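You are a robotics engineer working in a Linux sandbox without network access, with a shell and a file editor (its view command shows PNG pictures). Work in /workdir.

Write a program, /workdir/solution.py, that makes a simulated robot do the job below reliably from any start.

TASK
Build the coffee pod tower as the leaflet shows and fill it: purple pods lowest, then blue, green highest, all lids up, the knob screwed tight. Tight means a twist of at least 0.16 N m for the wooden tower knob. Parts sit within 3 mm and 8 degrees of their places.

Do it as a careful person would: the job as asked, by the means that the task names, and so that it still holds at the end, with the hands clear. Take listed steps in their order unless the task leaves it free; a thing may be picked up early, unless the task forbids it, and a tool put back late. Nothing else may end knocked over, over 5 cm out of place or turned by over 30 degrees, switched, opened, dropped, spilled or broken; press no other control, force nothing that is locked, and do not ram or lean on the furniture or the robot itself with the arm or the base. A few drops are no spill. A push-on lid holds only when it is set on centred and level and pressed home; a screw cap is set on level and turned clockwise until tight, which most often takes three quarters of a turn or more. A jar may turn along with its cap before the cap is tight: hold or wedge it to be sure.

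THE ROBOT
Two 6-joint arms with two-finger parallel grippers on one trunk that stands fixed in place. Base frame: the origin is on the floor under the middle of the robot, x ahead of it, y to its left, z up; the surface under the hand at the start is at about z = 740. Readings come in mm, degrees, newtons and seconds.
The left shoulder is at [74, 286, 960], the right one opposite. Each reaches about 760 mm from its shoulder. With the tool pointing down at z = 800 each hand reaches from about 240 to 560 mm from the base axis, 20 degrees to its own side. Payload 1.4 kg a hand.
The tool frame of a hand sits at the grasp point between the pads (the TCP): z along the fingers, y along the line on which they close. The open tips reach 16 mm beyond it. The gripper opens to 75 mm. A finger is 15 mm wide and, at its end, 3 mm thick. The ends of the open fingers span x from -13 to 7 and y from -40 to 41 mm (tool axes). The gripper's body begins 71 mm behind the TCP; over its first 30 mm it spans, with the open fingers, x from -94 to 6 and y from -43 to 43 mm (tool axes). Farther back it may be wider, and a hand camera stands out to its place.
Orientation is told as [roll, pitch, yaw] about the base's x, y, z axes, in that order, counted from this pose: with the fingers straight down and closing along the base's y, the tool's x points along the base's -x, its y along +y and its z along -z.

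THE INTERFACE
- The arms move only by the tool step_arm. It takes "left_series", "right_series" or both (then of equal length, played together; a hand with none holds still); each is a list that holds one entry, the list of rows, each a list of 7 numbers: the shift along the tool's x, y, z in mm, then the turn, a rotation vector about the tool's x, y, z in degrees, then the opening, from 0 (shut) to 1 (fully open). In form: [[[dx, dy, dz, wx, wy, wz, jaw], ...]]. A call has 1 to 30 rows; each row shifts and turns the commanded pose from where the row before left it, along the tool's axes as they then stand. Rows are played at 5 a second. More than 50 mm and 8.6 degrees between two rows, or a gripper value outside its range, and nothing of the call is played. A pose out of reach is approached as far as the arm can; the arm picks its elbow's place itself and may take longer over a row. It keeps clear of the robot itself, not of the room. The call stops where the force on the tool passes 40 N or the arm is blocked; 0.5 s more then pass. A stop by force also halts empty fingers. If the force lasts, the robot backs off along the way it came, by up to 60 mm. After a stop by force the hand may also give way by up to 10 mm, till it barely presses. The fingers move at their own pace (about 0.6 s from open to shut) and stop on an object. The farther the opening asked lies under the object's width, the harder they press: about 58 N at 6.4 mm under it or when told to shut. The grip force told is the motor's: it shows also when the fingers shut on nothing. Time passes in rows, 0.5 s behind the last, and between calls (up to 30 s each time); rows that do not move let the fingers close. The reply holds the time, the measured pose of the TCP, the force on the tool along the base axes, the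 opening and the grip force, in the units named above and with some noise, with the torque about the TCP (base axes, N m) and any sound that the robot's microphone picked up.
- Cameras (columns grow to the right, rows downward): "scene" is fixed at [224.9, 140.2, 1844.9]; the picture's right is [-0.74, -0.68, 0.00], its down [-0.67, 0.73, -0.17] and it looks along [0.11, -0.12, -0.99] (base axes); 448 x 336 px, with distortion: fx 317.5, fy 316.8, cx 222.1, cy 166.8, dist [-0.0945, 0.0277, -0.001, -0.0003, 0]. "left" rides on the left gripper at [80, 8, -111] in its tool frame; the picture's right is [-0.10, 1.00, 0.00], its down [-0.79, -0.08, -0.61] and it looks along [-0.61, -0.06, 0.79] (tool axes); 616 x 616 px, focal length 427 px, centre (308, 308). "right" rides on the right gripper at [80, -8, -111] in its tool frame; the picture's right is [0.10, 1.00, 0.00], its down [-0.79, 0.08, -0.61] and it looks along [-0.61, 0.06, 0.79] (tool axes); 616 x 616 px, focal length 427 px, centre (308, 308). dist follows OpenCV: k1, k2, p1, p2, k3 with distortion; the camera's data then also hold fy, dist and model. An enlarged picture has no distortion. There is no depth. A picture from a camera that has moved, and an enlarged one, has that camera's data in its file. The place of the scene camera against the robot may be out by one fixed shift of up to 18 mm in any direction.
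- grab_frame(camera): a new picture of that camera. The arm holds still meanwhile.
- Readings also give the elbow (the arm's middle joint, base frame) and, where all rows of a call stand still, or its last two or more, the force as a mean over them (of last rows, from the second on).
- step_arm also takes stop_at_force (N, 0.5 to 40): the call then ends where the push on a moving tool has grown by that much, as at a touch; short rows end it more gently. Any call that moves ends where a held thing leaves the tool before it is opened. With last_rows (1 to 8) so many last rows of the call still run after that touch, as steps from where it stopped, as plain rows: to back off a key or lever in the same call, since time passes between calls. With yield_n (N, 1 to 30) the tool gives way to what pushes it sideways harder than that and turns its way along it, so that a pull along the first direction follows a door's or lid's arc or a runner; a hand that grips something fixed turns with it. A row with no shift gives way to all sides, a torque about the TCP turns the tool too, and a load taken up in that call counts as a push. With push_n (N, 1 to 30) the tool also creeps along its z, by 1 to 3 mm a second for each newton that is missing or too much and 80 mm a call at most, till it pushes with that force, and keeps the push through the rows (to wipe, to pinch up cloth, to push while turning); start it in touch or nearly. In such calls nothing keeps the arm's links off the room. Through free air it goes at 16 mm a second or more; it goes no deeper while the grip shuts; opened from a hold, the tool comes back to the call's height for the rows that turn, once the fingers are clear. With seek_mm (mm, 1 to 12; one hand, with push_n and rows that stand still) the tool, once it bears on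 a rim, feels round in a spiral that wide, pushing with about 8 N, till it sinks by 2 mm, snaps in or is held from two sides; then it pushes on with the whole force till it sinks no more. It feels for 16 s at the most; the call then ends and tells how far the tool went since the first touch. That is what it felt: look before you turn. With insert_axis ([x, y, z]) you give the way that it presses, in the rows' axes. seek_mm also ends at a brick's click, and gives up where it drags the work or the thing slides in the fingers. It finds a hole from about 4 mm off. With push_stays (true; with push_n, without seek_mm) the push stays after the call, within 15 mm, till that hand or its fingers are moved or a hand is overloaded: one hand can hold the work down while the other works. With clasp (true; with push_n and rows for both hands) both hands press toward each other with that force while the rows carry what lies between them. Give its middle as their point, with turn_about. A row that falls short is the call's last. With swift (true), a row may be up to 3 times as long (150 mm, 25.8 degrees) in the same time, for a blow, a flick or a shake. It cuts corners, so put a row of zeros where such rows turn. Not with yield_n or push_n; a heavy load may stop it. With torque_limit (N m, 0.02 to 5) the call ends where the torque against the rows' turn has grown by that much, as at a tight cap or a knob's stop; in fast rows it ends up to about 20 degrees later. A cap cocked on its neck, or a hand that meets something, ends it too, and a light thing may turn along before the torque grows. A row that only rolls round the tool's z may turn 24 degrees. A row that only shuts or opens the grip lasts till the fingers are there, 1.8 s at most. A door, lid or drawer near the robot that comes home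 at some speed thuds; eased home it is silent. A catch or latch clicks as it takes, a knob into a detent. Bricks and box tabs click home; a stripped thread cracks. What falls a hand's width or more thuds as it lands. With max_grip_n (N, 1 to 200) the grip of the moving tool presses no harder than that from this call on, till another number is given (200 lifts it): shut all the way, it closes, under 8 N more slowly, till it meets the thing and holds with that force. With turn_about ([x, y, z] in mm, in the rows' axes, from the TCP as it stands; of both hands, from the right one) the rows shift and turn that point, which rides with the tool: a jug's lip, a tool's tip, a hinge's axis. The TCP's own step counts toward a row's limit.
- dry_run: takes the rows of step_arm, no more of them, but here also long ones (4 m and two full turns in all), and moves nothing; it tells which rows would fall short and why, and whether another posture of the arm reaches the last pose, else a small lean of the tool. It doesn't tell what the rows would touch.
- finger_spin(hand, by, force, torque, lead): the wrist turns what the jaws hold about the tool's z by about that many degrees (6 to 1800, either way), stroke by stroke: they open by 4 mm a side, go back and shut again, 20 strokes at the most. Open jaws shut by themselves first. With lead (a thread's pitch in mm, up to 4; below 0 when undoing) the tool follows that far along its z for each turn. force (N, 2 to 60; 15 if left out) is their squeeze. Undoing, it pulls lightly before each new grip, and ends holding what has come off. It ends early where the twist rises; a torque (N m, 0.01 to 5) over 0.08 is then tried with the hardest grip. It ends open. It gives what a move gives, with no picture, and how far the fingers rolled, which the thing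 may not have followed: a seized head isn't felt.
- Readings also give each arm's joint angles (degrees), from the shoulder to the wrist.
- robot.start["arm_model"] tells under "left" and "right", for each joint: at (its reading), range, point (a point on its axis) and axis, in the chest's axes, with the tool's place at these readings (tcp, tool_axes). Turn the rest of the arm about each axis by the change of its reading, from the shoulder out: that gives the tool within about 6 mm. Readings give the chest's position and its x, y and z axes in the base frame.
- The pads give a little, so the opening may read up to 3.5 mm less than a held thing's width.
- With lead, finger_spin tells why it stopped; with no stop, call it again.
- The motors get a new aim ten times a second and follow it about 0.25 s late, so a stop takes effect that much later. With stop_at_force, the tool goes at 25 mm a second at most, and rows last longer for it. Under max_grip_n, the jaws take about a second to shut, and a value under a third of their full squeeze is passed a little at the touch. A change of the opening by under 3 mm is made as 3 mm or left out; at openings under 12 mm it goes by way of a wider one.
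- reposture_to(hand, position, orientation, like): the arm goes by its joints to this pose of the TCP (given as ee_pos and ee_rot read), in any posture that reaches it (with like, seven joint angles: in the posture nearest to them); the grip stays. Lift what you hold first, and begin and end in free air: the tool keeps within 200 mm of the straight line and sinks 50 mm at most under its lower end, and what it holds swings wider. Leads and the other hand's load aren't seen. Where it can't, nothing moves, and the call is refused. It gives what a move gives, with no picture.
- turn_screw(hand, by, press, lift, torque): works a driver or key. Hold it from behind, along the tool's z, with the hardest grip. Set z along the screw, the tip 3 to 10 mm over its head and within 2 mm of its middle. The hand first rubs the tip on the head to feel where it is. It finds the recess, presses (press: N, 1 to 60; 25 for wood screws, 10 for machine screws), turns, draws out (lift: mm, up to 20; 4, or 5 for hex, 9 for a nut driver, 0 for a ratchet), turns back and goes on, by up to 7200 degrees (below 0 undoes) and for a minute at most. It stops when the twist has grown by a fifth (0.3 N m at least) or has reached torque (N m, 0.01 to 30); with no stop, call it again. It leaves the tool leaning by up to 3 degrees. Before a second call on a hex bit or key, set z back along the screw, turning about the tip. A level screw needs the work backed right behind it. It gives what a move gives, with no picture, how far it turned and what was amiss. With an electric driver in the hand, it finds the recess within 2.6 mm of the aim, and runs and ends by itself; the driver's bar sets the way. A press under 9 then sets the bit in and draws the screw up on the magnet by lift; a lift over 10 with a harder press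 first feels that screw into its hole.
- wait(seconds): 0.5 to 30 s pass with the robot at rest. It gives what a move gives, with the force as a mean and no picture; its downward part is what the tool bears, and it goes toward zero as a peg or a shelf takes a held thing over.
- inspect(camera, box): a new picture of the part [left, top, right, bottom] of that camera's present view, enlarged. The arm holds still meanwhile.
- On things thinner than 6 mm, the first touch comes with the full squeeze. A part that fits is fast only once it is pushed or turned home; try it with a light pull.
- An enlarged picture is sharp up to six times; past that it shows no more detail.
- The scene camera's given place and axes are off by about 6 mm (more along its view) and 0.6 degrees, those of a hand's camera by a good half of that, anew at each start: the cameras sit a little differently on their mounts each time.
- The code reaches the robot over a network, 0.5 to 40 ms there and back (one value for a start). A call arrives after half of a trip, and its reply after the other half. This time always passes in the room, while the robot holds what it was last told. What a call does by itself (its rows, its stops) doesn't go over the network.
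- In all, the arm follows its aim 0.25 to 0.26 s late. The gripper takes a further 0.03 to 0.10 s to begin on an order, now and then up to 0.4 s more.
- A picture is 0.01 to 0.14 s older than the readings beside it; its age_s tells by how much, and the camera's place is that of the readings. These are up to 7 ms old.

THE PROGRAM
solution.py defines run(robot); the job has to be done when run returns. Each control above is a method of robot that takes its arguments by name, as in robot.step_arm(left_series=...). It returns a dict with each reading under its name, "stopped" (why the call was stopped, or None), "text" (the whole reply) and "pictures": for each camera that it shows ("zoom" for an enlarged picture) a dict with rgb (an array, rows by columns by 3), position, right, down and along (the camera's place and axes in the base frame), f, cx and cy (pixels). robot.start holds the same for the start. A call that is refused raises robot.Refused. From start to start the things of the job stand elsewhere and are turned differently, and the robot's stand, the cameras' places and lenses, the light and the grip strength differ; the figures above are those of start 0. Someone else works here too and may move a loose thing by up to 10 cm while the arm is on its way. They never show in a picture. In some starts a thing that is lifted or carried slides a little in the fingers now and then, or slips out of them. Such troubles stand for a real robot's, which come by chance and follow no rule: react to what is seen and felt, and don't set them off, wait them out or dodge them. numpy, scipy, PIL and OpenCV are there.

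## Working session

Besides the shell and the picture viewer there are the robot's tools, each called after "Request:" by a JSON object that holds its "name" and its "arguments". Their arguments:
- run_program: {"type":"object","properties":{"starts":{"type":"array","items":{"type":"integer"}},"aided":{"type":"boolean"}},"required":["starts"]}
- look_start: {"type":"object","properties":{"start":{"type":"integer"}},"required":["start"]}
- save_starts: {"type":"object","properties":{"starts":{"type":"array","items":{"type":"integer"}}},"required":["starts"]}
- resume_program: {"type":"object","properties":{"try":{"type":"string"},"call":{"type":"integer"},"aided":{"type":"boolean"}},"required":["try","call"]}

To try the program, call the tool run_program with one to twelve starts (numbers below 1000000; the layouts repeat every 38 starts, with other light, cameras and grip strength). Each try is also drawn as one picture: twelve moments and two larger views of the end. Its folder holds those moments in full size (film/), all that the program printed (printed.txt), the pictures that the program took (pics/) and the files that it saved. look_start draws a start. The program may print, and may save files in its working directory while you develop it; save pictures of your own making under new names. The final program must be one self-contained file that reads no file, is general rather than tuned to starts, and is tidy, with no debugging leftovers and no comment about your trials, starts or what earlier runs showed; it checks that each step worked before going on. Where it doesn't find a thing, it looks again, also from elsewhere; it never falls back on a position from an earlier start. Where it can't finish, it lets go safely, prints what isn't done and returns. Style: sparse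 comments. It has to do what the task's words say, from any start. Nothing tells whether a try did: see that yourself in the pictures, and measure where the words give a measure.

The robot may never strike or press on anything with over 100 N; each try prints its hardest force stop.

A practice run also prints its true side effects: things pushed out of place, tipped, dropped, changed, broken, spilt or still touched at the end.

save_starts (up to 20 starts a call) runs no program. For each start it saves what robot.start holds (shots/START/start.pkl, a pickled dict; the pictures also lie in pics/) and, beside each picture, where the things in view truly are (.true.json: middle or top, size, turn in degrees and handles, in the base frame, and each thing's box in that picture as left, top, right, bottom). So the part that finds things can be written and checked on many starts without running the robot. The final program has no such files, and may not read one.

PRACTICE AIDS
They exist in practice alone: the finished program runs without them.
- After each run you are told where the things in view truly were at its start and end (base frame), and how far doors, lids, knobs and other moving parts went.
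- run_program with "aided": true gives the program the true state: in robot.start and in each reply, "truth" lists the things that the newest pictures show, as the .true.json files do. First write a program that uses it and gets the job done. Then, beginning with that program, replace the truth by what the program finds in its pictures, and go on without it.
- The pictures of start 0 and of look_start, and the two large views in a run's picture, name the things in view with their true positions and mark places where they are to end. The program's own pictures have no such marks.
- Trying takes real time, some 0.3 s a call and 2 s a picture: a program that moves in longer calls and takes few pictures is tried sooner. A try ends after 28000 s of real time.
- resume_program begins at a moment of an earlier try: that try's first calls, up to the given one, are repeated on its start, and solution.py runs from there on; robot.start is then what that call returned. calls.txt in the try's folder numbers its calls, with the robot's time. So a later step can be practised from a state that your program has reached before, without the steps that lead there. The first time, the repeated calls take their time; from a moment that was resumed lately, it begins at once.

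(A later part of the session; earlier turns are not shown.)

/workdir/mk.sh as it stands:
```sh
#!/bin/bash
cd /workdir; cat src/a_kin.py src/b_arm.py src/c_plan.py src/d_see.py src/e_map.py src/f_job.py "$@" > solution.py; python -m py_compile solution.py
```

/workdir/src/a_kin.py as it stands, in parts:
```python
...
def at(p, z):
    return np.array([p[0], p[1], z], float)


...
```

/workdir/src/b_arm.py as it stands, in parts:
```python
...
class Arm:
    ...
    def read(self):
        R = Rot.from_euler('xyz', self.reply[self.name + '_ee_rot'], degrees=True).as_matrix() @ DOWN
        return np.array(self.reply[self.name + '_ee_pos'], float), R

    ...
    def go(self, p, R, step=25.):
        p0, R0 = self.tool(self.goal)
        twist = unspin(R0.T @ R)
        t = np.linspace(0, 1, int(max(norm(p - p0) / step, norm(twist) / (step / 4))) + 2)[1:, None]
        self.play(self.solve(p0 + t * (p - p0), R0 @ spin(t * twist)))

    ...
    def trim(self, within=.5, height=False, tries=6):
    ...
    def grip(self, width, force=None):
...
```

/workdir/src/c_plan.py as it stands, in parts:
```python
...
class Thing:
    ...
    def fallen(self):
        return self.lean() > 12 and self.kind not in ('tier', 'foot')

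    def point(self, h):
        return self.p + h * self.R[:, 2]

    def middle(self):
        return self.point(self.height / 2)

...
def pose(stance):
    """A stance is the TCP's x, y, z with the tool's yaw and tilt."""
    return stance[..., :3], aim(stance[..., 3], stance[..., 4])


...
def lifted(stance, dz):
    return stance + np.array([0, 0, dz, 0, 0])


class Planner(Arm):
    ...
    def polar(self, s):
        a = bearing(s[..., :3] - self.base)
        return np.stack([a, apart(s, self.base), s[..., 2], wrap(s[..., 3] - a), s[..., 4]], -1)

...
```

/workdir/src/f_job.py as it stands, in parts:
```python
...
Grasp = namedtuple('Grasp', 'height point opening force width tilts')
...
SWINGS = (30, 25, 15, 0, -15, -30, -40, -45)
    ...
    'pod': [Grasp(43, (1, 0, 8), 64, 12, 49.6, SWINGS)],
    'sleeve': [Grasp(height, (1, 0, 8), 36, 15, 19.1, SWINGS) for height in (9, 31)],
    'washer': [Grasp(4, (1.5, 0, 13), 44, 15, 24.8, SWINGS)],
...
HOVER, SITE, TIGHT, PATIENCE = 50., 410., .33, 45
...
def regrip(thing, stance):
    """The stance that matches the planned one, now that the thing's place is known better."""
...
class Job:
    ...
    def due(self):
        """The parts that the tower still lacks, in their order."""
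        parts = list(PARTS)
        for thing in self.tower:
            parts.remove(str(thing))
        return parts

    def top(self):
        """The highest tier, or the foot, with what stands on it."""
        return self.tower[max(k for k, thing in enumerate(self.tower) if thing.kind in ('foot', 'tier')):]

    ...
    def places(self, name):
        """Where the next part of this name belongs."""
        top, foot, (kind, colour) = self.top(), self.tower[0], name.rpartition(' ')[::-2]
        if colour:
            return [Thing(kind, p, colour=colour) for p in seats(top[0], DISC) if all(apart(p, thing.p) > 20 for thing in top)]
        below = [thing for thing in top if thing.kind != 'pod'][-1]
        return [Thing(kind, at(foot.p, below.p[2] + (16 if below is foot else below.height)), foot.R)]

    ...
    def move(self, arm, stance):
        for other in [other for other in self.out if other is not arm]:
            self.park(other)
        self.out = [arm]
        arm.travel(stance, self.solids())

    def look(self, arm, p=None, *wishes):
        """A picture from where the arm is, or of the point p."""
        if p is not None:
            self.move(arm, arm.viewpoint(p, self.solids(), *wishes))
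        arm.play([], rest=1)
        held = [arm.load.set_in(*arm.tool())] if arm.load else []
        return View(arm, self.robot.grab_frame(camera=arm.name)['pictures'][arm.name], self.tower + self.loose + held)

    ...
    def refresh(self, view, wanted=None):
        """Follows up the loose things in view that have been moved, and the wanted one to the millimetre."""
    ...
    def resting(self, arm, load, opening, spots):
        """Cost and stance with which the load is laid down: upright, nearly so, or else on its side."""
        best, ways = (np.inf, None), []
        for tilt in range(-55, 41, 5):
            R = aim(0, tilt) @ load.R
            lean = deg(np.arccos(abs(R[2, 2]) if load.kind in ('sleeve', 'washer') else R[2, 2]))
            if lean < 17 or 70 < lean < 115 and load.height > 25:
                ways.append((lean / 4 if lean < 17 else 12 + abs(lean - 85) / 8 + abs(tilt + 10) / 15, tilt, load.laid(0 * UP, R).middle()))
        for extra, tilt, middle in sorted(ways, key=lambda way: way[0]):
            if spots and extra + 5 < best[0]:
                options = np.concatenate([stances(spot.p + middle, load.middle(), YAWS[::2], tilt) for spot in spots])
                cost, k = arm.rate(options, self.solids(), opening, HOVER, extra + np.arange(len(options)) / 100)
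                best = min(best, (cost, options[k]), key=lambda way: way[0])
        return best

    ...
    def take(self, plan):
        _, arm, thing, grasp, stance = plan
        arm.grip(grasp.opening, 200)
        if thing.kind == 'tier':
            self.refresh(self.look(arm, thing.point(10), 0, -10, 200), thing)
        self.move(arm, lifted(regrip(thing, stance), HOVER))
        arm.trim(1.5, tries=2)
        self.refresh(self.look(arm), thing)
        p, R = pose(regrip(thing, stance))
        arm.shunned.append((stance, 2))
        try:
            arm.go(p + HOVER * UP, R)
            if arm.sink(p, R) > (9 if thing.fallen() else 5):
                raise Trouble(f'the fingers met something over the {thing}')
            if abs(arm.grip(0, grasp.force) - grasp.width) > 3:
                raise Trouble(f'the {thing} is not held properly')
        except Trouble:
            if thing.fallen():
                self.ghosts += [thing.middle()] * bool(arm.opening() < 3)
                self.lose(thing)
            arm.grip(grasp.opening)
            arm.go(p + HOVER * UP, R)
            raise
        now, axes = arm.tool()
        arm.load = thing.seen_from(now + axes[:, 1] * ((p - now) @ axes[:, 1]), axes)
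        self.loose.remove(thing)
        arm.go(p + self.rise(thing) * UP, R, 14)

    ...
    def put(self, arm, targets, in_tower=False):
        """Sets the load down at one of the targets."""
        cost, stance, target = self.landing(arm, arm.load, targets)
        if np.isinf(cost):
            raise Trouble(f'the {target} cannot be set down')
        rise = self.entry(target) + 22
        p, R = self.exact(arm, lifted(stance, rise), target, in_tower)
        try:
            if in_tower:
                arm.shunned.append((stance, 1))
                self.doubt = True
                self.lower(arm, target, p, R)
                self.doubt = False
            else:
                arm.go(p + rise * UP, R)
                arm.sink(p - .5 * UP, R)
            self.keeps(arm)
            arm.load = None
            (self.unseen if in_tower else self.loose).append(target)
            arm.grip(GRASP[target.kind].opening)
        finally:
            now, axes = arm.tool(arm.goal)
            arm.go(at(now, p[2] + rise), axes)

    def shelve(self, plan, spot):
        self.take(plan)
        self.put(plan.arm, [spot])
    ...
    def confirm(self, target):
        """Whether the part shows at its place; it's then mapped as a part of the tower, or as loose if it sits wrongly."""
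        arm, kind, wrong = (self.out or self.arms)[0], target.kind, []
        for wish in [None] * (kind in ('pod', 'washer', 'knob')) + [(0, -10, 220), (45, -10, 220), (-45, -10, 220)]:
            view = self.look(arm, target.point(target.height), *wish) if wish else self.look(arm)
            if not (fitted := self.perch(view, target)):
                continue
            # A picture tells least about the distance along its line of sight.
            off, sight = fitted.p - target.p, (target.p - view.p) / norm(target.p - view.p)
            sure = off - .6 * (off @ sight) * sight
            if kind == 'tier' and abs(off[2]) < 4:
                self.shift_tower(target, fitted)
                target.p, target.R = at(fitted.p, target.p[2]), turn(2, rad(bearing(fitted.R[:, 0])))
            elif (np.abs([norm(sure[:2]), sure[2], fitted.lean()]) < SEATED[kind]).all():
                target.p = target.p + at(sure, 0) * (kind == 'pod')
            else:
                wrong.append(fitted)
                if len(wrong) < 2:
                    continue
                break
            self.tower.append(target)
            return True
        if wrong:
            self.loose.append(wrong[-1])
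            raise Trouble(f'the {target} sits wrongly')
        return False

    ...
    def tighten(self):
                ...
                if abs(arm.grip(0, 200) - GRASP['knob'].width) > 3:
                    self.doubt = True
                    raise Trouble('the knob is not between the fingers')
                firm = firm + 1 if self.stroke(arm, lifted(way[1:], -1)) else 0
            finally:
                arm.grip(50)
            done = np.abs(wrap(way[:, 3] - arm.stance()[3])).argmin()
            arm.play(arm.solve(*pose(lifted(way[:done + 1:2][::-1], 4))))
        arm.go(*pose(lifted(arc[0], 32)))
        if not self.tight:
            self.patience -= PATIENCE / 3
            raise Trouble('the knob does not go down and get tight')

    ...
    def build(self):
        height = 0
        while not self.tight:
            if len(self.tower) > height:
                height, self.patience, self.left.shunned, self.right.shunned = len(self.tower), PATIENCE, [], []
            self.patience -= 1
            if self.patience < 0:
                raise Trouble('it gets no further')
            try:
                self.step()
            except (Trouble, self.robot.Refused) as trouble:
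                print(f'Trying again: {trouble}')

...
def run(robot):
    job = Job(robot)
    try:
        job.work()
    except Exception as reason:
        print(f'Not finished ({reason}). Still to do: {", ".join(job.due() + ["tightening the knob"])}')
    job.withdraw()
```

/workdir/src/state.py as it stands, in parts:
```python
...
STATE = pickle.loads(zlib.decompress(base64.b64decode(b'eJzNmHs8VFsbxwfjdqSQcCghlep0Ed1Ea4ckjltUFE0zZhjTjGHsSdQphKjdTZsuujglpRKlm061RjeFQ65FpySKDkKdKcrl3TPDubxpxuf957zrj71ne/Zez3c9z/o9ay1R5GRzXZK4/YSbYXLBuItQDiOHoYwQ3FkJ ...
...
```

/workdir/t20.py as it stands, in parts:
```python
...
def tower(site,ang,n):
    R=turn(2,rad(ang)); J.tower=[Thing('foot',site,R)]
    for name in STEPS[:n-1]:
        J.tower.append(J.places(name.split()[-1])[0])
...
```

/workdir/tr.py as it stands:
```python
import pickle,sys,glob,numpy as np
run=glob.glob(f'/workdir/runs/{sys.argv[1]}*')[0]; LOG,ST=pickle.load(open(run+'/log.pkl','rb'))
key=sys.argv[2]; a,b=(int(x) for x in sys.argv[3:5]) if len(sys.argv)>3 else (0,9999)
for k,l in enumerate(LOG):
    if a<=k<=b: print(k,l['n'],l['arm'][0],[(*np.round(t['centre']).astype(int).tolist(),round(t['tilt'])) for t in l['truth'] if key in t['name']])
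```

```bash
cd /workdir && cp -r src src_031 && python - <<'E'
import re
s=open('src/f_job.py').read()
def rep(a,b,n=1):
    global s
    assert s.count(a)==n,(a,s.count(a)); s=s.replace(a,b)
rep("""    'sleeve': [Grasp(height, (1, 0, 8), 36, 15, 19.1, SWINGS) for height in (9, 31)],""","""    'sleeve': [Grasp(height, (2, 0, 10), 36, 15, 19.1, SWINGS) for height in (9, 31)],""")
rep("(lean / 4 if lean < 17 else 12 + abs","(lean / 4 if lean < 17 else 25 + abs")
rep("""        arm.grip(grasp.opening, 200)
        if thing.kind == 'tier':
            self.refresh(self.look(arm, thing.point(10), 0, -10, 200), thing)
        self.move(arm, lifted(regrip(thing, stance), HOVER))
""","""        view = self.look(arm, thing.middle(), .6 * arm.polar(stance)[3], -10, 200)
        self.refresh(view, None if thing.fallen() else thing)
        arm.grip(grasp.opening, 200)
        self.move(arm, lifted(regrip(thing, stance), HOVER))
""")
rep("""            arm.go(at(now, p[2] + rise), axes)

    def shelve""","""            arm.go(at(now, p[2] + rise), axes)
            arm.trim(3, True, 3)

    def shelve""")
rep("""        top, foot, (kind, colour) = self.top(), self.tower[0], name.rpartition(' ')[::-2]
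""","""        top, foot, (colour, _, kind) = self.top(), self.tower[0], name.rpartition(' ')
""")
rep("""            self.tower.append(target)
            return True
""","""            self.tower.append(target)
            self.doubt |= kind == 'sleeve'
            return True
""")
rep("""        arm.go(*pose(lifted(arc[0], 32)))
        if not self.tight:""","""        arm.go(*pose(lifted(arc[0], 32)))
        self.doubt = True
        if not self.tight:""")
rep("""        while not self.tight:
            if len""","""        while self.due() or self.doubt or not self.tight:
            if len""")
rep("""", ".join(job.due() + ["tightening the knob"])}')""","""", ".join(job.due() + ["the last look" if job.tight else "tightening the knob"])}')""")
open('src/f_job.py','w').write(s)
E
./mk.sh src/dbg.py
```

```text
(no output)
```

Request:
{"name": "run_program", "arguments": {"starts": [3,4,7,8], "aided": true}}

```text
start 3: the program ran to its end; ended at 1905 s after 1672 calls; force stops 0; side effects: none; picture: runs/031_start3/film.png
truly, at the start (base frame, mm): pod tower foot middle [599.0, 50.0, 851.0], turned -98.0 degrees; black tier middle [590.0, 406.0, 755.0], turned -90.0 degrees; purple pod middle [407.0, -109.0, 766.0], turned -90.0 degrees; purple pod middle [486.0, -188.0, 766.0], turned -20.0 degrees; purple pod middle [383.0, -438.0, 762.0], turned -56.0 degrees; purple pod middle [565.0, -267.0, 766.0], turned 120.0 degrees; chrome sleeve middle [643.0, -137.0, 764.0], turned -90.0 degrees; black tier middle [590.0, 234.0, 755.0], turned -90.0 degrees; blue pod middle [407.0, -267.0, 766.0], turned -65.0 degrees; blue pod middle [506.0, -106.0, 766.0], turned 123.0 degrees; blue pod middle [565.0, -188.0, 766.0], turned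 75.0 degrees; blue pod middle [558.0, -365.0, 766.0], turned 148.0 degrees; chrome sleeve middle [476.0, -346.0, 764.0], turned 114.0 degrees; black tier middle [418.0, 234.0, 755.0], turned -90.0 degrees; green pod middle [407.0, -188.0, 766.0], turned -40.0 degrees; green pod middle [407.0, -346.0, 766.0], turned 30.0 degrees
truly, at the end (base frame, mm): pod tower foot middle [415.0, 45.0, 851.0], turned -126.0 degrees; black tier middle [415.0, 45.0, 891.0], turned -125.0 degrees; purple pod middle [365.0, 38.0, 782.0], turned -1.0 degrees; black tier middle [415.0, 45.0, 829.0], turned -34.0 degrees; blue pod middle [366.0, 36.0, 844.0], turned 143.0 degrees; blue pod middle [406.0, 94.0, 844.0], turned 125.0 degrees; black tier middle [415.0, 45.0, 767.0], turned -127.0 degrees; green pod middle [366.0, 37.0, 906.0], turned -31.0 degrees; green pod middle [424.0, -4.0, 906.0], turned 139.0 degrees; green pod middle [407.0, 95.0, 906.0], turned 169.0 degrees; green pod middle [465.0, 55.0, 906.0], turned 138.0 degrees; chrome sleeve middle [414.0, 45.0, 922.0], turned 7.0 degrees; brass collar middle [415.0, 45.0, 946.0], turned -155.0 degrees; wooden tower knob middle [415.0, 45.0, 966.0], turned 16.0 degrees
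calls 1672 views 171 time 1904.6 cpu 137 tower 21

start 4: the program ran to its end; ended at 1878 s after 1634 calls; force stops 0; side effects: none; picture: runs/031_start4/film.png
truly, at the start (base frame, mm): pod tower foot middle [467.0, 56.0, 851.0], turned -87.0 degrees; black tier middle [511.0, 408.0, 755.0], turned -90.0 degrees; purple pod middle [374.0, -100.0, 766.0], turned 63.0 degrees; purple pod middle [373.0, -183.0, 766.0], turned -19.0 degrees; purple pod middle [459.0, -332.0, 766.0], turned -80.0 degrees; purple pod middle [553.0, -291.0, 766.0], turned -48.0 degrees; chrome sleeve middle [530.0, -130.0, 764.0], turned -89.0 degrees; black tier middle [511.0, 236.0, 755.0], turned -90.0 degrees; blue pod middle [295.0, -263.0, 766.0], turned -64.0 degrees; blue pod middle [334.0, 17.0, 762.0], turned 49.0 degrees; blue pod middle [452.0, -182.0, 766.0], turned 76.0 degrees; blue pod middle [525.0, -419.0, 762.0], turned -141.0 degrees; chrome sleeve middle [456.0, -278.0, 764.0], turned -93.0 degrees; black tier middle [339.0, 236.0, 755.0], turned -90.0 degrees; green pod middle [294.0, -184.0, 766.0], turned -39.0 degrees; green pod middle [296.0, -342.0, 766.0], turned 31.0 degrees
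truly, at the end (base frame, mm): pod tower foot middle [410.0, 47.0, 851.0], turned -126.0 degrees; black tier middle [410.0, 48.0, 891.0], turned -126.0 degrees; purple pod middle [417.0, -1.0, 782.0], turned -7.0 degrees; purple pod middle [361.0, 39.0, 782.0], turned 89.0 degrees; black tier middle [410.0, 47.0, 767.0], turned -126.0 degrees; blue pod middle [418.0, -1.0, 844.0], turned -25.0 degrees; blue pod middle [360.0, 39.0, 844.0], turned 47.0 degrees; black tier middle [410.0, 47.0, 829.0], turned -35.0 degrees; green pod middle [459.0, 55.0, 906.0], turned -1.0 degrees; green pod middle [402.0, 97.0, 906.0], turned 82.0 degrees; green pod middle [417.0, -1.0, 906.0], turned -170.0 degrees; green pod middle [362.0, 40.0, 906.0], turned 177.0 degrees; chrome sleeve middle [410.0, 47.0, 922.0], turned 84.0 degrees; brass collar middle [410.0, 47.0, 946.0], turned 179.0 degrees; wooden tower knob middle [410.0, 47.0, 966.0], turned -97.0 degrees; ginger tin middle [385.0, -685.0, 778.0], turned -95.0 degrees
calls 1634 views 168 time 1878.4 cpu 152 tower 21

start 7: the program ran to its end; ended at 1061 s after 912 calls; force stops 0; side effects: none; picture: runs/031_start7/film.png
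truly, at the start (base frame, mm): pod tower foot middle [419.0, 146.0, 851.0], turned -92.0 degrees; black tier middle [461.0, 508.0, 755.0], turned -90.0 degrees; purple pod middle [263.0, 17.0, 766.0], turned 34.0 degrees; purple pod middle [340.0, -79.0, 766.0], turned -19.0 degrees; purple pod middle [341.0, -237.0, 766.0], turned 51.0 degrees; purple pod middle [420.0, -158.0, 766.0], turned 121.0 degrees; chrome sleeve middle [496.0, -27.0, 764.0], turned -89.0 degrees; black tier middle [461.0, 336.0, 755.0], turned -90.0 degrees; blue pod middle [262.0, -159.0, 766.0], turned -64.0 degrees; blue pod middle [339.0, 0.0, 766.0], turned 6.0 degrees; blue pod middle [419.0, -79.0, 766.0], turned 76.0 degrees; blue pod middle [253.0, -324.0, 762.0], turned 9.0 degrees; chrome sleeve middle [497.0, -117.0, 764.0], turned -89.0 degrees; black tier middle [289.0, 336.0, 755.0], turned -90.0 degrees; green pod middle [261.0, -80.0, 766.0], turned -39.0 degrees; green pod middle [262.0, -238.0, 766.0], turned 31.0 degrees
truly, at the end (base frame, mm): pod tower foot middle [418.0, 151.0, 851.0], turned -113.0 degrees; black tier middle [418.0, 151.0, 829.0], turned 159.0 degrees; black tier middle [418.0, 151.0, 767.0], turned -112.0 degrees; blue pod middle [437.0, 105.0, 844.0], turned -55.0 degrees; blue pod middle [465.0, 170.0, 844.0], turned 46.0 degrees; blue pod middle [398.0, 197.0, 844.0], turned 76.0 degrees; blue pod middle [373.0, 130.0, 844.0], turned 109.0 degrees; chrome sleeve middle [497.0, -117.0, 764.0], turned -89.0 degrees; black tier middle [289.0, 336.0, 755.0], turned -90.0 degrees; green pod middle [261.0, -80.0, 766.0], turned -39.0 degrees; green pod middle [262.0, -238.0, 766.0], turned 31.0 degrees; green pod middle [341.0, -158.0, 766.0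], turned 101.0 degrees; green pod middle [428.0, 9.0, 766.0], turned -180.0 degrees; chrome sleeve middle [501.0, -242.0, 764.0], turned 165.0 degrees; brass collar middle [332.0, 575.0, 748.0], turned -164.0 degrees; wooden tower knob middle [285.0, 514.0, 759.0], turned -21.0 degrees
[state 11 tower 5 call 442 view 63] Trying again: the fingers met something over the purple pod
[state 15 tower 6 call 544 view 75] Trying again: the sleeve sits wrongly
[state 17 tower 6 call 547 view 76] Trying again: the sleeve is not where it was
[state 18 tower 6 call 556 view 79] Trying again: the sleeve sits wrongly
[state 20 tower 6 call 565 view 81] Trying again: the sleeve is not where it was
[state 21 tower 6 call 574 view 84] Trying again: the sleeve sits wrongly
[state 23 tower 6 call 582 view 86] Trying again: the sleeve is not where it was
[state 24 tower 6 call 591 view 89] Trying again: the sleeve sits wrongly
[state 26 tower 6 call 598 view 91] Trying again: the sleeve is not where it was
[state 27 tower 6 call 607 view 94] Trying again: the sleeve sits wrongly
[state 42 tower 12 call 911 view 125] the fingers met something over the sleeve
^^^^^^^^^^^
  File "solution.py", line 1855, in add
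    self.take(plan)
    ~~~~~~~~~^^^^^^
  File "solution.py", line 2048, in g
    try: r = f(self, *a, **k)
             ~^^^^^^^^^^^^^^^
  File "solution.py", line 1537, in take
    raise Trouble(f'the fingers met something over the {thing}')
<run_path>.Trouble: the fingers met something over the sleeve

During handling of the above exception, another exception occurred:

Traceback (most recent call last):
  File "solution.py", line 2078, in work
    try: _work(self)
         ~~~~~^^^^^^
  File "solution.py", line 1980, in work
    self.build()
    ~~~~~~~~~~^^
  File "solution.py", line 1973, in build
    self.step()
    ~~~~~~~~~^^
  File "solution.py", line 2092, in step
    if len(TROUBLES) > CAP: print(e); raise RuntimeError('debug cap')
                                      ^^^^^^^^^^^^^^^^^^^^^^^^^^^^^^^
RuntimeError: debug cap

Not finished (debug cap). Still to do: sleeve, tier, green pod, green pod, green pod, green pod, sleeve, washer, knob, tightening the knob
calls 912 views 125 time 1060.7 cpu 134 tower 12

start 8: the program ran to its end; ended at 2199 s after 1844 calls; force stops 0; side effects: none; picture: runs/031_start8/film.png
truly, at the start (base frame, mm): pod tower foot middle [443.0, 246.0, 851.0], turned -91.0 degrees; black tier middle [498.0, 603.0, 755.0], turned -88.0 degrees; purple pod middle [308.0, 259.0, 762.0], turned -36.0 degrees; purple pod middle [386.0, 12.0, 766.0], turned -20.0 degrees; purple pod middle [386.0, -146.0, 766.0], turned 50.0 degrees; purple pod middle [465.0, -67.0, 766.0], turned 120.0 degrees; chrome sleeve middle [543.0, 63.0, 764.0], turned -90.0 degrees; black tier middle [504.0, 431.0, 755.0], turned -88.0 degrees; blue pod middle [307.0, -67.0, 766.0], turned -65.0 degrees; blue pod middle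 [353.0, 108.0, 766.0], turned 70.0 degrees; blue pod middle [465.0, 12.0, 766.0], turned 75.0 degrees; blue pod middle [488.0, -225.0, 762.0], turned -157.0 degrees; chrome sleeve middle [311.0, -228.0, 760.0], turned -118.0 degrees; black tier middle [332.0, 425.0, 755.0], turned -88.0 degrees; green pod middle [307.0, 12.0, 766.0], turned -40.0 degrees; green pod middle [307.0, -146.0, 766.0], turned 30.0 degrees
truly, at the end (base frame, mm): pod tower foot middle [403.0, 242.0, 851.0], turned -100.0 degrees; black tier middle [403.0, 242.0, 891.0], turned -100.0 degrees; purple pod middle [363.0, 213.0, 782.0], turned 40.0 degrees; black tier middle [404.0, 242.0, 767.0], turned -100.0 degrees; blue pod middle [362.0, 214.0, 844.0], turned 125.0 degrees; blue pod middle [376.0, 285.0, 844.0], turned -147.0 degrees; chrome sleeve middle [403.0, 242.0, 922.0], turned -69.0 degrees; black tier middle [403.0, 243.0, 829.0], turned 169.0 degrees; green pod middle [374.0, 283.0, 906.0], turned -31.0 degrees; green pod middle [363.0, 214.0, 906.0], turned 120.0 degrees; green pod middle [444.0, 272.0, 906.0], turned 148.0 degrees; green pod middle [433.0, 202.0, 906.0], turned 178.0 degrees; brass collar middle [403.0, 242.0, 946.0], turned -172.0 degrees; wooden tower knob middle [403.0, 242.0, 966.0], turned -179.0 degrees; ginger tin middle [385.0, -485.0, 778.0], turned -95.0 degrees; paprika tin middle [390.0, -580.0, 778.0], turned -86.0 degrees
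[state 14 tower 6 call 609 view 100] Trying again: the fingers met something over the sleeve
[state 42 tower 18 call 1283 view 163] Trying again: the sleeve cannot be set down
[state 51 tower 20 call 1536 view 208] Trying again: the fingers met something over the knob
calls 1844 views 234 time 2199.1 cpu 197 tower 21
```

```bash
cd /workdir && cat > st.sh <<'E'
#!/bin/bash
# st.sh RUN from to : spy lines between two states
f=$(ls -d runs/$1*|head -1)/spy.txt
awk -v a=$2 -v b=${3:-$2} '/^## STATE/{k=$3} k!="" && k>=a && k<=b' $f | sed -e 's/step_arm//' -e 's/  */ /g' | cut -c1-${W:-190}
E
chmod +x st.sh; ./st.sh 031_start7 11 | head -60; ./st.sh 031_start7 14 16 | tail -75
```

```text
## STATE 11 tower 5 call 426 t 534.8 cpu 86
## > add (purple pod)
## > take (plan(9.2 left <purple pod [ 340.5 -241.5 743.2] lean 0.9 yaw -0.0> [-62.6 607.7 784.9 12.6 -40. ] (43, (-2, 0, 0), 64, 12, 49.6)))
427 r rows 29 [ 257.8 -294.6 -286.1 40.7 32.7 169.7] jaw 0.85 t 541.7 F [-0.2, -0.9, -1.2] T 0.01 open 63.6 0.1 p [ 145.9 -482.1 1007.4] 
428 l rows 30 [-180.4 -883.6 196. 28.3 -29.4 104. ] jaw 0.85 t 548.3 F [-3.7, 6.3, 0.2] T -0.03 open 63.8 0.0 p [ 343.1 -192.6 845.3] 
429 l rows 2 [ 2.7 -43.9 4.3 1.9 -1. 3.1] jaw 0.85 t 549.2 F [-1.1, 2.6, -0.4] T 0.02 open 63.8 0.1 p [ 313.1 -222.9 838.3] 
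430 l rows 1 [0. 0. 0. 0. 0. 0.] jaw 0.85 t 549.9 F [1.2, 0.0, -0.9] T 0.0 open 63.8 0.0 p [ 313.1 -222.9 838.4] 
431 grab_frame l rows 0 jaw 0.00 {'camera': 'left'}
## view 61 [-64.2 580.8 839.2 16.6 -30. ]
432 l rows 2 [0. 0. 0. 0. 0. 0.] jaw 0.85 {'max_grip_n': 200} t 551.1 F [0.3, -1.0, -0.2] T 0.0 open 63.8 0.1 p [ 313.1 -222.9 838.4] 
433 l rows 3 [-22.2 11.1 21.5 1.1 -10.2 2.1] jaw 0.85 t 552.2 F [0.2, -1.7, 0.5] T 0.0 open 63.8 0.1 p [ 339.7 -236.8 826.5] 
434 l rows 1 [-0.8 -0.2 0.6 0. -0.3 0. ] jaw 0.85 t 553.0 F [-0.4, -0.2, 0.6] T 0.03 open 63.8 0.1 p [ 340. -237. 827.1] 
435 l rows 1 [-0.6 -0.3 0.5 0. -0.3 0.1] jaw 0.85 t 553.8 F [0.3, -0.7, 0.2] T 0.02 open 63.8 0.2 p [ 340.4 -238.4 827.5] 
436 l rows 1 [0. 0. 0. 0. 0. 0.] jaw 0.85 t 554.5 F [-0.1, -0.1, 0.0] T 0.03 open 63.8 0.0 p [ 340.4 -238.4 827.6] 
437 grab_frame l rows 0 jaw 0.00 {'camera': 'left'}
## view 62 [-62.5 607.1 832.6 12.5 -40. ]
## follow <purple pod [ 342. -239.5 740.7] lean 0.1 yaw -0.0> moved [ 0.7 0.2 -0.2] seen 1.00 share 0.87
438 l rows 1 [-0. 0.6 0.3 -0. -0. 0. ] jaw 0.85 t 555.4 F [0.3, 0.3, 0.2] T 0.01 open 63.8 0.1 p [ 340.4 -238.4 827.7] 
## > sink ([ 341.1 -238.3 782.4], R)
439 l rows 3 [11.8 0.1 13.8 0. 0. 0.1] jaw 0.85 t 556.6 F [0.1, -1.9, 0.4] T 0.02 open 63.8 0.1 p [ 341.5 -240.8 820.4] 
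440 l rows 1 [-4.9 0.1 -5.7 -0. 0. 0. ] jaw 0.85 t 557.3 F [0.6, -0.1, -1.2] T -0.02 open 63.8 0.1 p [ 341.3 -239.4 821.1] 
## < sink 37.93
441 l rows 2 [0. 0. 0. 0. 0. 0.] jaw 0.85 t 558.2 F [1.1, 0.1, -0.2] T 0.0 open 63.8 0.1 p [ 341.4 -239.4 820.7] 
442 l rows 1 [-6.9 0.1 -8. -0. 0. 0. ] jaw 0.85 t 558.9 F [-0.5, 1.8, -1.8] T 0.0 open 63.8 0.1 p [ 340.6 -238.3 825. ] 
## ! take Trouble('the fingers met something over the purple pod')
## ! add Trouble('the fingers met something over the purple pod')
540 l rows 1 [0. 0. 0. 0. 0. 0.] jaw 0.48 t 654.7 F [0.1, 0.1, 0.7] T -0.03 open 36.1 0.1 p [376.8 122.2 975.6] 
541 grab_frame l rows 0 jaw 0.00 {'camera': 'left'}
## view 73 [-29.5 363.6 976.1 51.5 -10. ]
## > perch (view, <sleeve [419.7 147.3 778. ] lean 0.0 yaw 67.9>)
## < align [ 1. -0.7 -2.5]
## follow <sleeve [419.1 143. 773.8] lean 0.1 yaw 67.9> moved [-1.6 -3.7 -1.7] seen 0.64 share 0.00
## follow <sleeve [421.5 144.8 781.6] lean 0.1 yaw 67.9> moved [ 0.8 -1.9 0.1] seen 0.60 share 0.00
## follow <sleeve [421.3 144.6 787.4] lean 0.1 yaw 67.9> moved [ 0.6 -2. -0.1] seen 0.62 share 0.00
## follow <sleeve [419.9 143.7 792.4] lean 0.1 yaw 67.9> moved [-0.8 -2.9 -1.1] seen 0.66 share 0.00
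## follow <sleeve [423.1 147.6 800.5] lean 0.1 yaw 67.9> moved [2.4 0.9 0.9] seen 0.63 share 0.25
## follow <sleeve [421.2 147. 805.6] lean 0.1 yaw 67.9> moved [0.6 0.3 0.1] seen 0.66 share 0.34
## follow <sleeve [420.4 146.4 811.8] lean 0.3 yaw 67.9> moved [-0.3 -0.3 0.3] seen 0.68 share 0.29
## follow <sleeve [419.3 146.2 815.7] lean 0.1 yaw 67.9> moved [-1.4 -0.4 -1.8] seen 0.70 share 0.24
## follow <sleeve [420.6 144.1 823.4] lean 0.1 yaw 67.9> moved [-0.1 -2.6 -0.1] seen 0.62 share 0.33
## follow <sleeve [418.3 142.9 827.3] lean 0.4 yaw 67.9> moved [-2.4 -3.8 -2.2] seen 0.73 share 0.39
## follow <sleeve [420. 142.1 834.7] lean 0.1 yaw 67.9> moved [-0.7 -4.6 -0.8] seen 0.61 share 0.38
## follow <sleeve [417.9 148.1 840. ] lean 0.0 yaw 67.9> moved [-2.7 1.5 -1.5] seen 0.72 share 0.24
## follow <sleeve [417.2 145.1 844.4] lean 0.2 yaw 67.9> moved [-3.4 -1.6 -3.1] seen 0.73 share 0.27
## follow <sleeve [421.6 144.9 854.1] lean 0.1 yaw 67.9> moved [ 1. -1.7 0.6] seen 0.57 share 0.30
## follow <sleeve [419.4 144.3 857. ] lean 0.2 yaw 67.9> moved [-1.3 -2.4 -2.5] seen 0.71 share 0.32
## follow <sleeve [421.1 145. 866.9] lean 0.4 yaw 67.9> moved [ 0.4 -1.6 1.4] seen 0.59 share 0.00
## follow <sleeve [421. 147.9 871.7] lean 0.1 yaw 67.9> moved [0.3 1.2 0.2] seen 0.68 share 0.18
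## follow <sleeve [419.9 146.8 877.5] lean 0.1 yaw 67.9> moved [-0.8 0.2 -0. ] seen 0.68 share 0.27
## follow <sleeve [419.6 147.3 882.4] lean 0.2 yaw 67.9> moved [-1.1 0.7 -1.1] seen 0.72 share 0.29
## follow <sleeve [417.5 146.4 885.5] lean 0.1 yaw 67.9> moved [-3.2 -0.2 -4. ] seen 0.74 share 0.28
## follow <sleeve [418.8 145.4 896.3] lean 0.1 yaw 67.9> moved [-1.9 -1.2 0.8] seen 0.73 share 0.27
## follow <sleeve [420.4 145.4 902.5] lean 0.2 yaw 67.9> moved [-0.2 -1.3 1. ] seen 0.75 share 0.26
## follow <sleeve [421.5 145.6 907.4] lean 0.2 yaw 67.9> moved [ 0.8 -1.1 -0.2] seen 0.74 share 0.31
## follow <sleeve [421.7 145.4 913.7] lean 0.1 yaw 67.9> moved [ 1. -1.2 0.2] seen 0.82 share 0.29
## follow <sleeve [425.9 147. 921.7] lean 0.4 yaw 67.9> moved [5.2 0.4 2.1] seen 0.93 share 0.51
## follow <sleeve [423.1 146.5 923.8] lean 0.9 yaw 67.9> moved [ 2.4 -0.1 -1.7] seen 0.95 share 0.46
## follow <sleeve [420.2 145.4 926.1] lean 0.9 yaw 67.9> moved [-0.4 -1.2 -5.4] seen 1.00 share 0.40
## follow <sleeve [420.4 148.1 936.6] lean 0.2 yaw 67.9> moved [-0.3 1.5 -0.9] seen 0.85 share 0.36
## follow <sleeve [420. 149.7 943.8] lean 0.1 yaw 67.9> moved [-0.7 3.1 0.3] seen 0.77 share 0.31
## follow <sleeve [419.1 147.7 950.6] lean 0.2 yaw 67.9> moved [-1.6 1. 1.1] seen 0.83 share 0.33
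## follow <sleeve [417.8 150.6 953.5] lean 0.2 yaw 67.9> moved [-2.8 4. -2. ] seen 0.68 share 0.20
542 l rows 21 [ 6.9 62.1 -1.3 15.5 -0.5 88.6] jaw 0.48 t 660.9 F [-0.8, 0.3, -0.7] T 0.02 open 36.1 0.1 p [393.3 190.8 974.4] 
543 l rows 1 [0. 0. 0. 0. 0. 0.] jaw 0.48 t 661.6 F [-1.1, 0.4, -0.5] T 0.02 open 36.1 0.0 p [393.3 190.8 974.5] 
544 grab_frame l rows 0 jaw 0.00 {'camera': 'left'}
## view 74 [-18.2 350.8 976.1 -49.8 -10. ]
## > perch (view, <sleeve [419.7 147.3 778. ] lean 0.0 yaw 67.9>)
## < align [ 0.8 -1.2 -2.5]
## follow <sleeve [419.5 147. 774.5] lean 0.2 yaw 67.9> moved [-0.9 0.8 -1.1] seen 0.59 share 0.00
## follow <sleeve [422.8 147. 781.7] lean 0.0 yaw 67.9> moved [2.3 0.8 0.2] seen 0.61 share 0.00
## follow <sleeve [419.1 142.4 789.3] lean 0.0 yaw 67.9> moved [-1.3 -3.7 1.8] seen 0.46 share 0.00
## follow <sleeve [418.5 142.4 795.1] lean 0.1 yaw 67.9> moved [-1.9 -3.7 1.6] seen 0.47 share 0.00
## follow <sleeve [421.1 146.1 799.5] lean 0.1 yaw 67.9> moved [ 0.7 -0.1 -0. ] seen 0.64 share 0.00
## follow <sleeve [418.9 143.7 806.2] lean 0.3 yaw 67.9> moved [-1.5 -2.4 0.7] seen 0.61 share 0.23
## follow <sleeve [421.1 146.4 811.4] lean 0.0 yaw 67.9> moved [ 0.7 0.3 -0.1] seen 0.68 share 0.20
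## follow <sleeve [418.9 147.8 816.6] lean 0.2 yaw 67.9> moved [-1.5 1.6 -0.9] seen 0.71 share 0.25
## follow <sleeve [421.1 145.6 824. ] lean 0.1 yaw 67.9> moved [ 0.6 -0.5 0.5] seen 0.60 share 0.26
## follow <sleeve [420.4 147.8 827.8] lean 0.1 yaw 67.9> moved [-0. 1.6 -1.7] seen 0.67 share 0.23
## follow <sleeve [420.1 146.9 836.6] lean 0.1 yaw 67.9> moved [-0.4 0.7 1.1] seen 0.71 share 0.28
## follow <sleeve [420.3 147. 841.4] lean 0.1 yaw 67.9> moved [-0.2 0.8 -0.1] seen 0.68 share 0.23
## follow <sleeve [420.2 146.5 847.2] lean 0.1 yaw 67.9> moved [-0.3 0.3 -0.3] seen 0.68 share 0.31
## follow <sleeve [418.4 150.1 850. ] lean 0.2 yaw 67.9> moved [-2.1 3.9 -3.5] seen 0.74 share 0.29
## follow <sleeve [418.1 151.4 855.4] lean 0.1 yaw 67.9> moved [-2.4 5.2 -4.2] seen 0.74 share 0.32
## follow <sleeve [422.1 150.3 862.4] lean 0.1 yaw 67.9> moved [ 1.7 4.1 -3.1] seen 0.62 share 0.26
## follow <sleeve [422.2 141.7 876.3] lean 0.0 yaw 67.9> moved [ 1.8 -4.4 4.8] seen 0.42 share 0.00
## follow <sleeve [419.1 143.3 880.2] lean 0.1 yaw 67.9> moved [-1.4 -2.8 2.7] seen 0.50 share 0.33
## follow <sleeve [420.8 146.1 883.8] lean 0.2 yaw 67.9> moved [ 0.3 -0.1 0.3] seen 0.65 share 0.35
## follow <sleeve [420.1 146.8 890.5] lean 0.2 yaw 67.9> moved [-0.4 0.6 0.9] seen 0.70 share 0.27
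## follow <sleeve [420.1 146.8 895. ] lean 0.0 yaw 67.9> moved [-0.4 0.7 -0.6] seen 0.66 share 0.22
## follow <sleeve [421.1 146. 901.7] lean 0.2 yaw 67.9> moved [ 0.6 -0.1 0.2] seen 0.63 share 0.18
## follow <sleeve [420.8 146.5 906.2] lean 0.1 yaw 67.9> moved [ 0.3 0.3 -1.4] seen 0.71 share 0.25
## follow <sleeve [422.3 146.6 913.9] lean 0.2 yaw 67.9> moved [1.8 0.4 0.4] seen 0.63 share 0.31
## follow <sleeve [424.7 144. 922.5] lean 0.6 yaw 67.9> moved [ 4.2 -2.2 3. ] seen 0.63 share 0.54
## follow <sleeve [424. 145.9 924.1] lean 0.6 yaw 67.9> moved [ 3.5 -0.2 -1.4] seen 0.64 share 0.48
## follow <sleeve [422.2 146.4 931.3] lean 0.2 yaw 67.9> moved [ 1.7 0.3 -0.2] seen 0.78 share 0.00
## follow <sleeve [420.7 146.9 936.9] lean 0.3 yaw 67.9> moved [ 0.3 0.7 -0.7] seen 0.82 share 0.26
## follow <sleeve [421.9 147.2 944.7] lean 0.2 yaw 67.9> moved [1.4 1. 1.2] seen 0.74 share 0.36
## follow <sleeve [420.5 147.4 950. ] lean 0.1 yaw 67.9> moved [-0. 1.3 0.5] seen 0.79 share 0.26
## follow <sleeve [421. 145.3 956. ] lean 0.2 yaw 67.9> moved [ 0.5 -0.8 0.5] seen 0.49 share 0.27
## ! confirm Trouble('the sleeve sits wrongly')
## STATE 16 tower 6 call 544 t 661.6 cpu 96
```

```bash
cd /workdir && ./st.sh 031_start7 14 15 | grep -v follow | tail -62 | head -50;  python tr.py 031_start7 sleeve 70 76; python vw.py 031_start7 72 73 74 75
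```

```text
## < gauge <sleeve [15.1 0.5 31.2] lean 150.5 yaw 135.9>
## < post ([-0.2 1. 0. ], 0.10)
513 l rows 4 [ 1.9 80.4 -0.6 -0.2 -0.1 0.1] jaw 0.00 t 631.0 F [4.0, -2.0, 0.2] T 0.07 open 19.2 15.5 p [ 415.4 150.3 1017.5] 
514 l rows 1 [-1.5 -0.7 -0.2 0. -0.3 0.1] jaw 0.00 t 631.9 F [4.3, -1.2, 0.9] T 0.01 open 19.2 15.9 p [ 415.8 149.4 1018.1] 
515 l rows 1 [0. 0. 0. 0. 0. 0.] jaw 0.00 t 632.6 F [1.5, 0.1, -0.4] T -0.03 open 19.2 16.0 p [ 415.9 148.9 1017.9] 
516 grab_frame l rows 0 jaw 0.00 {'camera': 'left'}
## view 71 [ -23. 387.8 1019. 3. -29.3]
## > gauge (view)
## < gauge <sleeve [14.9 0.4 31.3] lean 150.8 yaw 136.0>
## < post ([ 0.4 0.9 -0. ], -0.70)
## < sight [-0.6 -0.4 0. ]
## < exact ([416.8 147.3 812.6], R)
## > lower (left, <sleeve [419.7 147.3 778. ] lean 0.0 yaw 67.9>, [416.8 147.3 812.6], R)
## > enter (left, [416.8 147.3 996.6], R, 9)
517 l rows 1 [ 0. -1. 0.5 -0.1 0. 0. ] jaw 0.00 t 633.3 F [0.8, -0.5, 0.3] T 0.02 open 19.2 15.9 p [ 416. 149.1 1017.7] 
## > sink ([ 416.8 147.3 1000.6], R)
518 l rows 1 [ 2.7 -0.8 6.2 0. -0.1 -0. ] jaw 0.00 t 634.1 F [1.4, 0.3, 1.5] T -0.02 open 19.2 16.1 p [ 416.3 148.2 1011.3] 
519 l rows 1 [ 1.7 -0.4 3.9 -0. -0.1 -0.1] jaw 0.00 t 634.8 F [1.7, -1.4, 1.0] T 0.0 open 19.2 15.6 p [ 417.6 147.9 1009. ] 
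520 l rows 1 [ 1.9 -0.5 2.8 0. 0. -0. ] jaw 0.00 t 635.5 F [1.0, -0.4, 0.9] T 0.01 open 19.2 15.9 p [ 417.9 147.4 1005. ] 
521 l rows 1 [ 1.6 -0.3 1.9 0. 0.1 -0. ] jaw 0.00 t 636.2 F [1.5, 0.3, 0.1] T -0.02 open 19.2 15.3 p [ 416.2 147.4 1000.9] 
## < sink 0.30
522 l rows 1 [-0.3 0.1 0.1 -0. -0.2 -0.1] jaw 0.00 t 636.9 F [1.9, 0.9, -0.1] T -0.02 open 19.2 15.3 p [ 416.1 147.4 1000.9] 
523 l rows 1 [-0.3 0.1 0.1 -0. -0.2 -0.1] jaw 0.00 t 637.6 F [4.0, -0.9, 2.1] T 0.03 open 19.2 15.6 p [ 416.1 147.2 1001.9] 
524 l rows 1 [-0.3 0.2 0.1 -0. 0.2 -0. ] jaw 0.00 t 638.4 F [-0.2, 0.8, -0.1] T -0.01 open 19.2 15.7 p [ 416.3 147.3 1002.2] 
## > sink ([416.8 147.3 987.1], R, 4, 4)
525 l rows 1 [ 1.7 0.1 3.6 -0. 0.2 -0.1] jaw 0.00 t 639.1 F [1.5, -0.5, 0.3] T 0.03 open 19.2 15.2 p [ 417.1 146.5 1000.6] 
526 l rows 1 [ 2.2 0.3 3.3 -0. 0.1 0.1] jaw 0.00 t 639.8 F [0.3, 0.3, 0.1] T -0.03 open 19.2 15.8 p [417.2 147.1 996.7] 
527 l rows 1 [ 2.1 -0. 3.3 -0. 0.1 0.1] jaw 0.00 t 640.5 F [0.5, -0.7, -0.5] T -0.03 open 19.2 16.1 p [416.8 147.3 992.7] 
528 l rows 1 [ 1.2 -0. 2.2 0. 0.1 0.1] jaw 0.00 t 641.2 F [0.7, 0.1, -0.1] T 0.03 open 19.2 16.1 p [416.5 147.1 990.1] 
529 l rows 1 [1.1 0.1 2.2 0. 0. 0.1] jaw 0.00 t 641.9 F [2.2, -0.7, 1.2] T 0.01 open 19.2 15.9 p [416.8 147.6 986.5] 
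## < sink -0.61
## < enter [416.8 147.3 996.6]
## > slide (900.06, 15)
530 l rows 2 [ 7.2 -0.2 13.1 -0. 0. -0. ] jaw 0.00 t 642.9 F [0.9, -0.1, 0.1] T -0.01 open 19.2 15.7 p [418.2 146.4 973.4] 
531 l rows 2 [ 7.6 -0. 13. 0. 0.1 -0. ] jaw 0.00 t 643.8 F [-0.1, 0.4, 1.0] T -0.01 open 19.2 15.5 p [419.2 146. 960.5] 
532 l rows 2 [ 7.9 -0. 12.8 -0. 0.1 -0. ] jaw 0.00 t 644.7 F [-1.7, 1.3, 6.1] T -0.01 open 19.2 15.6 p [419.7 145.6 958. ] 
533 l rows 1 [-4.7 0.1 -8.6 -0. 0. 0. ] jaw 0.00 t 645.4 F [-2.6, 0.7, -1.6] T -0.02 open 19.2 15.0 p [419.4 146. 958.4] 
## < slide 57.93
534 l rows 2 [0. 0. 0. 0. 0. 0.] jaw 0.48 t 646.5 F [-3.1, 2.0, -1.5] T 0.0 open 36.1 0.0 p [418.8 145.8 954.8] 
535 l rows 3 [-32.9 0.5 -60.7 -0. 0. 0. ] jaw 0.48 t 647.6 F [-1.3, 2.1, -3.1] T -0.02 open 36.1 0.2 p [ 416.6 147. 1020.2] 
## STATE 15 tower 6 call 535 t 647.6 cpu 92
## > confirm (<sleeve [419.7 147.3 778. ] lean 0.0 yaw 67.9>)
536 l rows 5 [63. -5.7 24.4 1.5 19.5 2.4] jaw 0.48 t 649.2 F [0.5, 0.0, 0.6] T 0.04 open 36.1 0.0 p [370.6 160.6 976.9] 
537 l rows 1 [0. 0. 0. 0. 0. 0.] jaw 0.48 t 649.9 F [-0.8, 0.3, -0.3] T 0.01 open 36.1 0.0 p [370.6 160.6 976.9] 
538 grab_frame l rows 0 jaw 0.00 {'camera': 'left'}
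## view 72 [-24.4 341. 976.1 1.4 -10. ]
## > perch (view, <sleeve [419.7 147.3 778. ] lean 0.0 yaw 67.9>)
## < align [ 0.9 -2.1 -2.5]
## < perch <sleeve [419.6 148.2 929.5] lean 0.5 yaw 67.9>
539 l rows 11 [ -7.1 -36.5 1.2 -7.8 0.2 -44.4] jaw 0.48 t 654.0 F [0.5, -1.0, 0.0] T -0.04 open 36.1 0.1 p [376.9 122.2 975.6] 
70 512 l [(389, 77, 1007, 1), (497, -117, 764, 0)]
71 516 l [(417, 152, 1004, 1), (497, -117, 764, 0)]
72 538 l [(419, 150, 946, 6), (497, -117, 764, 0)]
73 541 l [(419, 150, 946, 6), (497, -117, 764, 0)]
74 544 l [(419, 150, 946, 6), (497, -117, 764, 0)]
75 547 l [(419, 150, 946, 6), (497, -117, 764, 0)]
76 550 l [(419, 150, 946, 6), (497, -117, 764, 0)]
```

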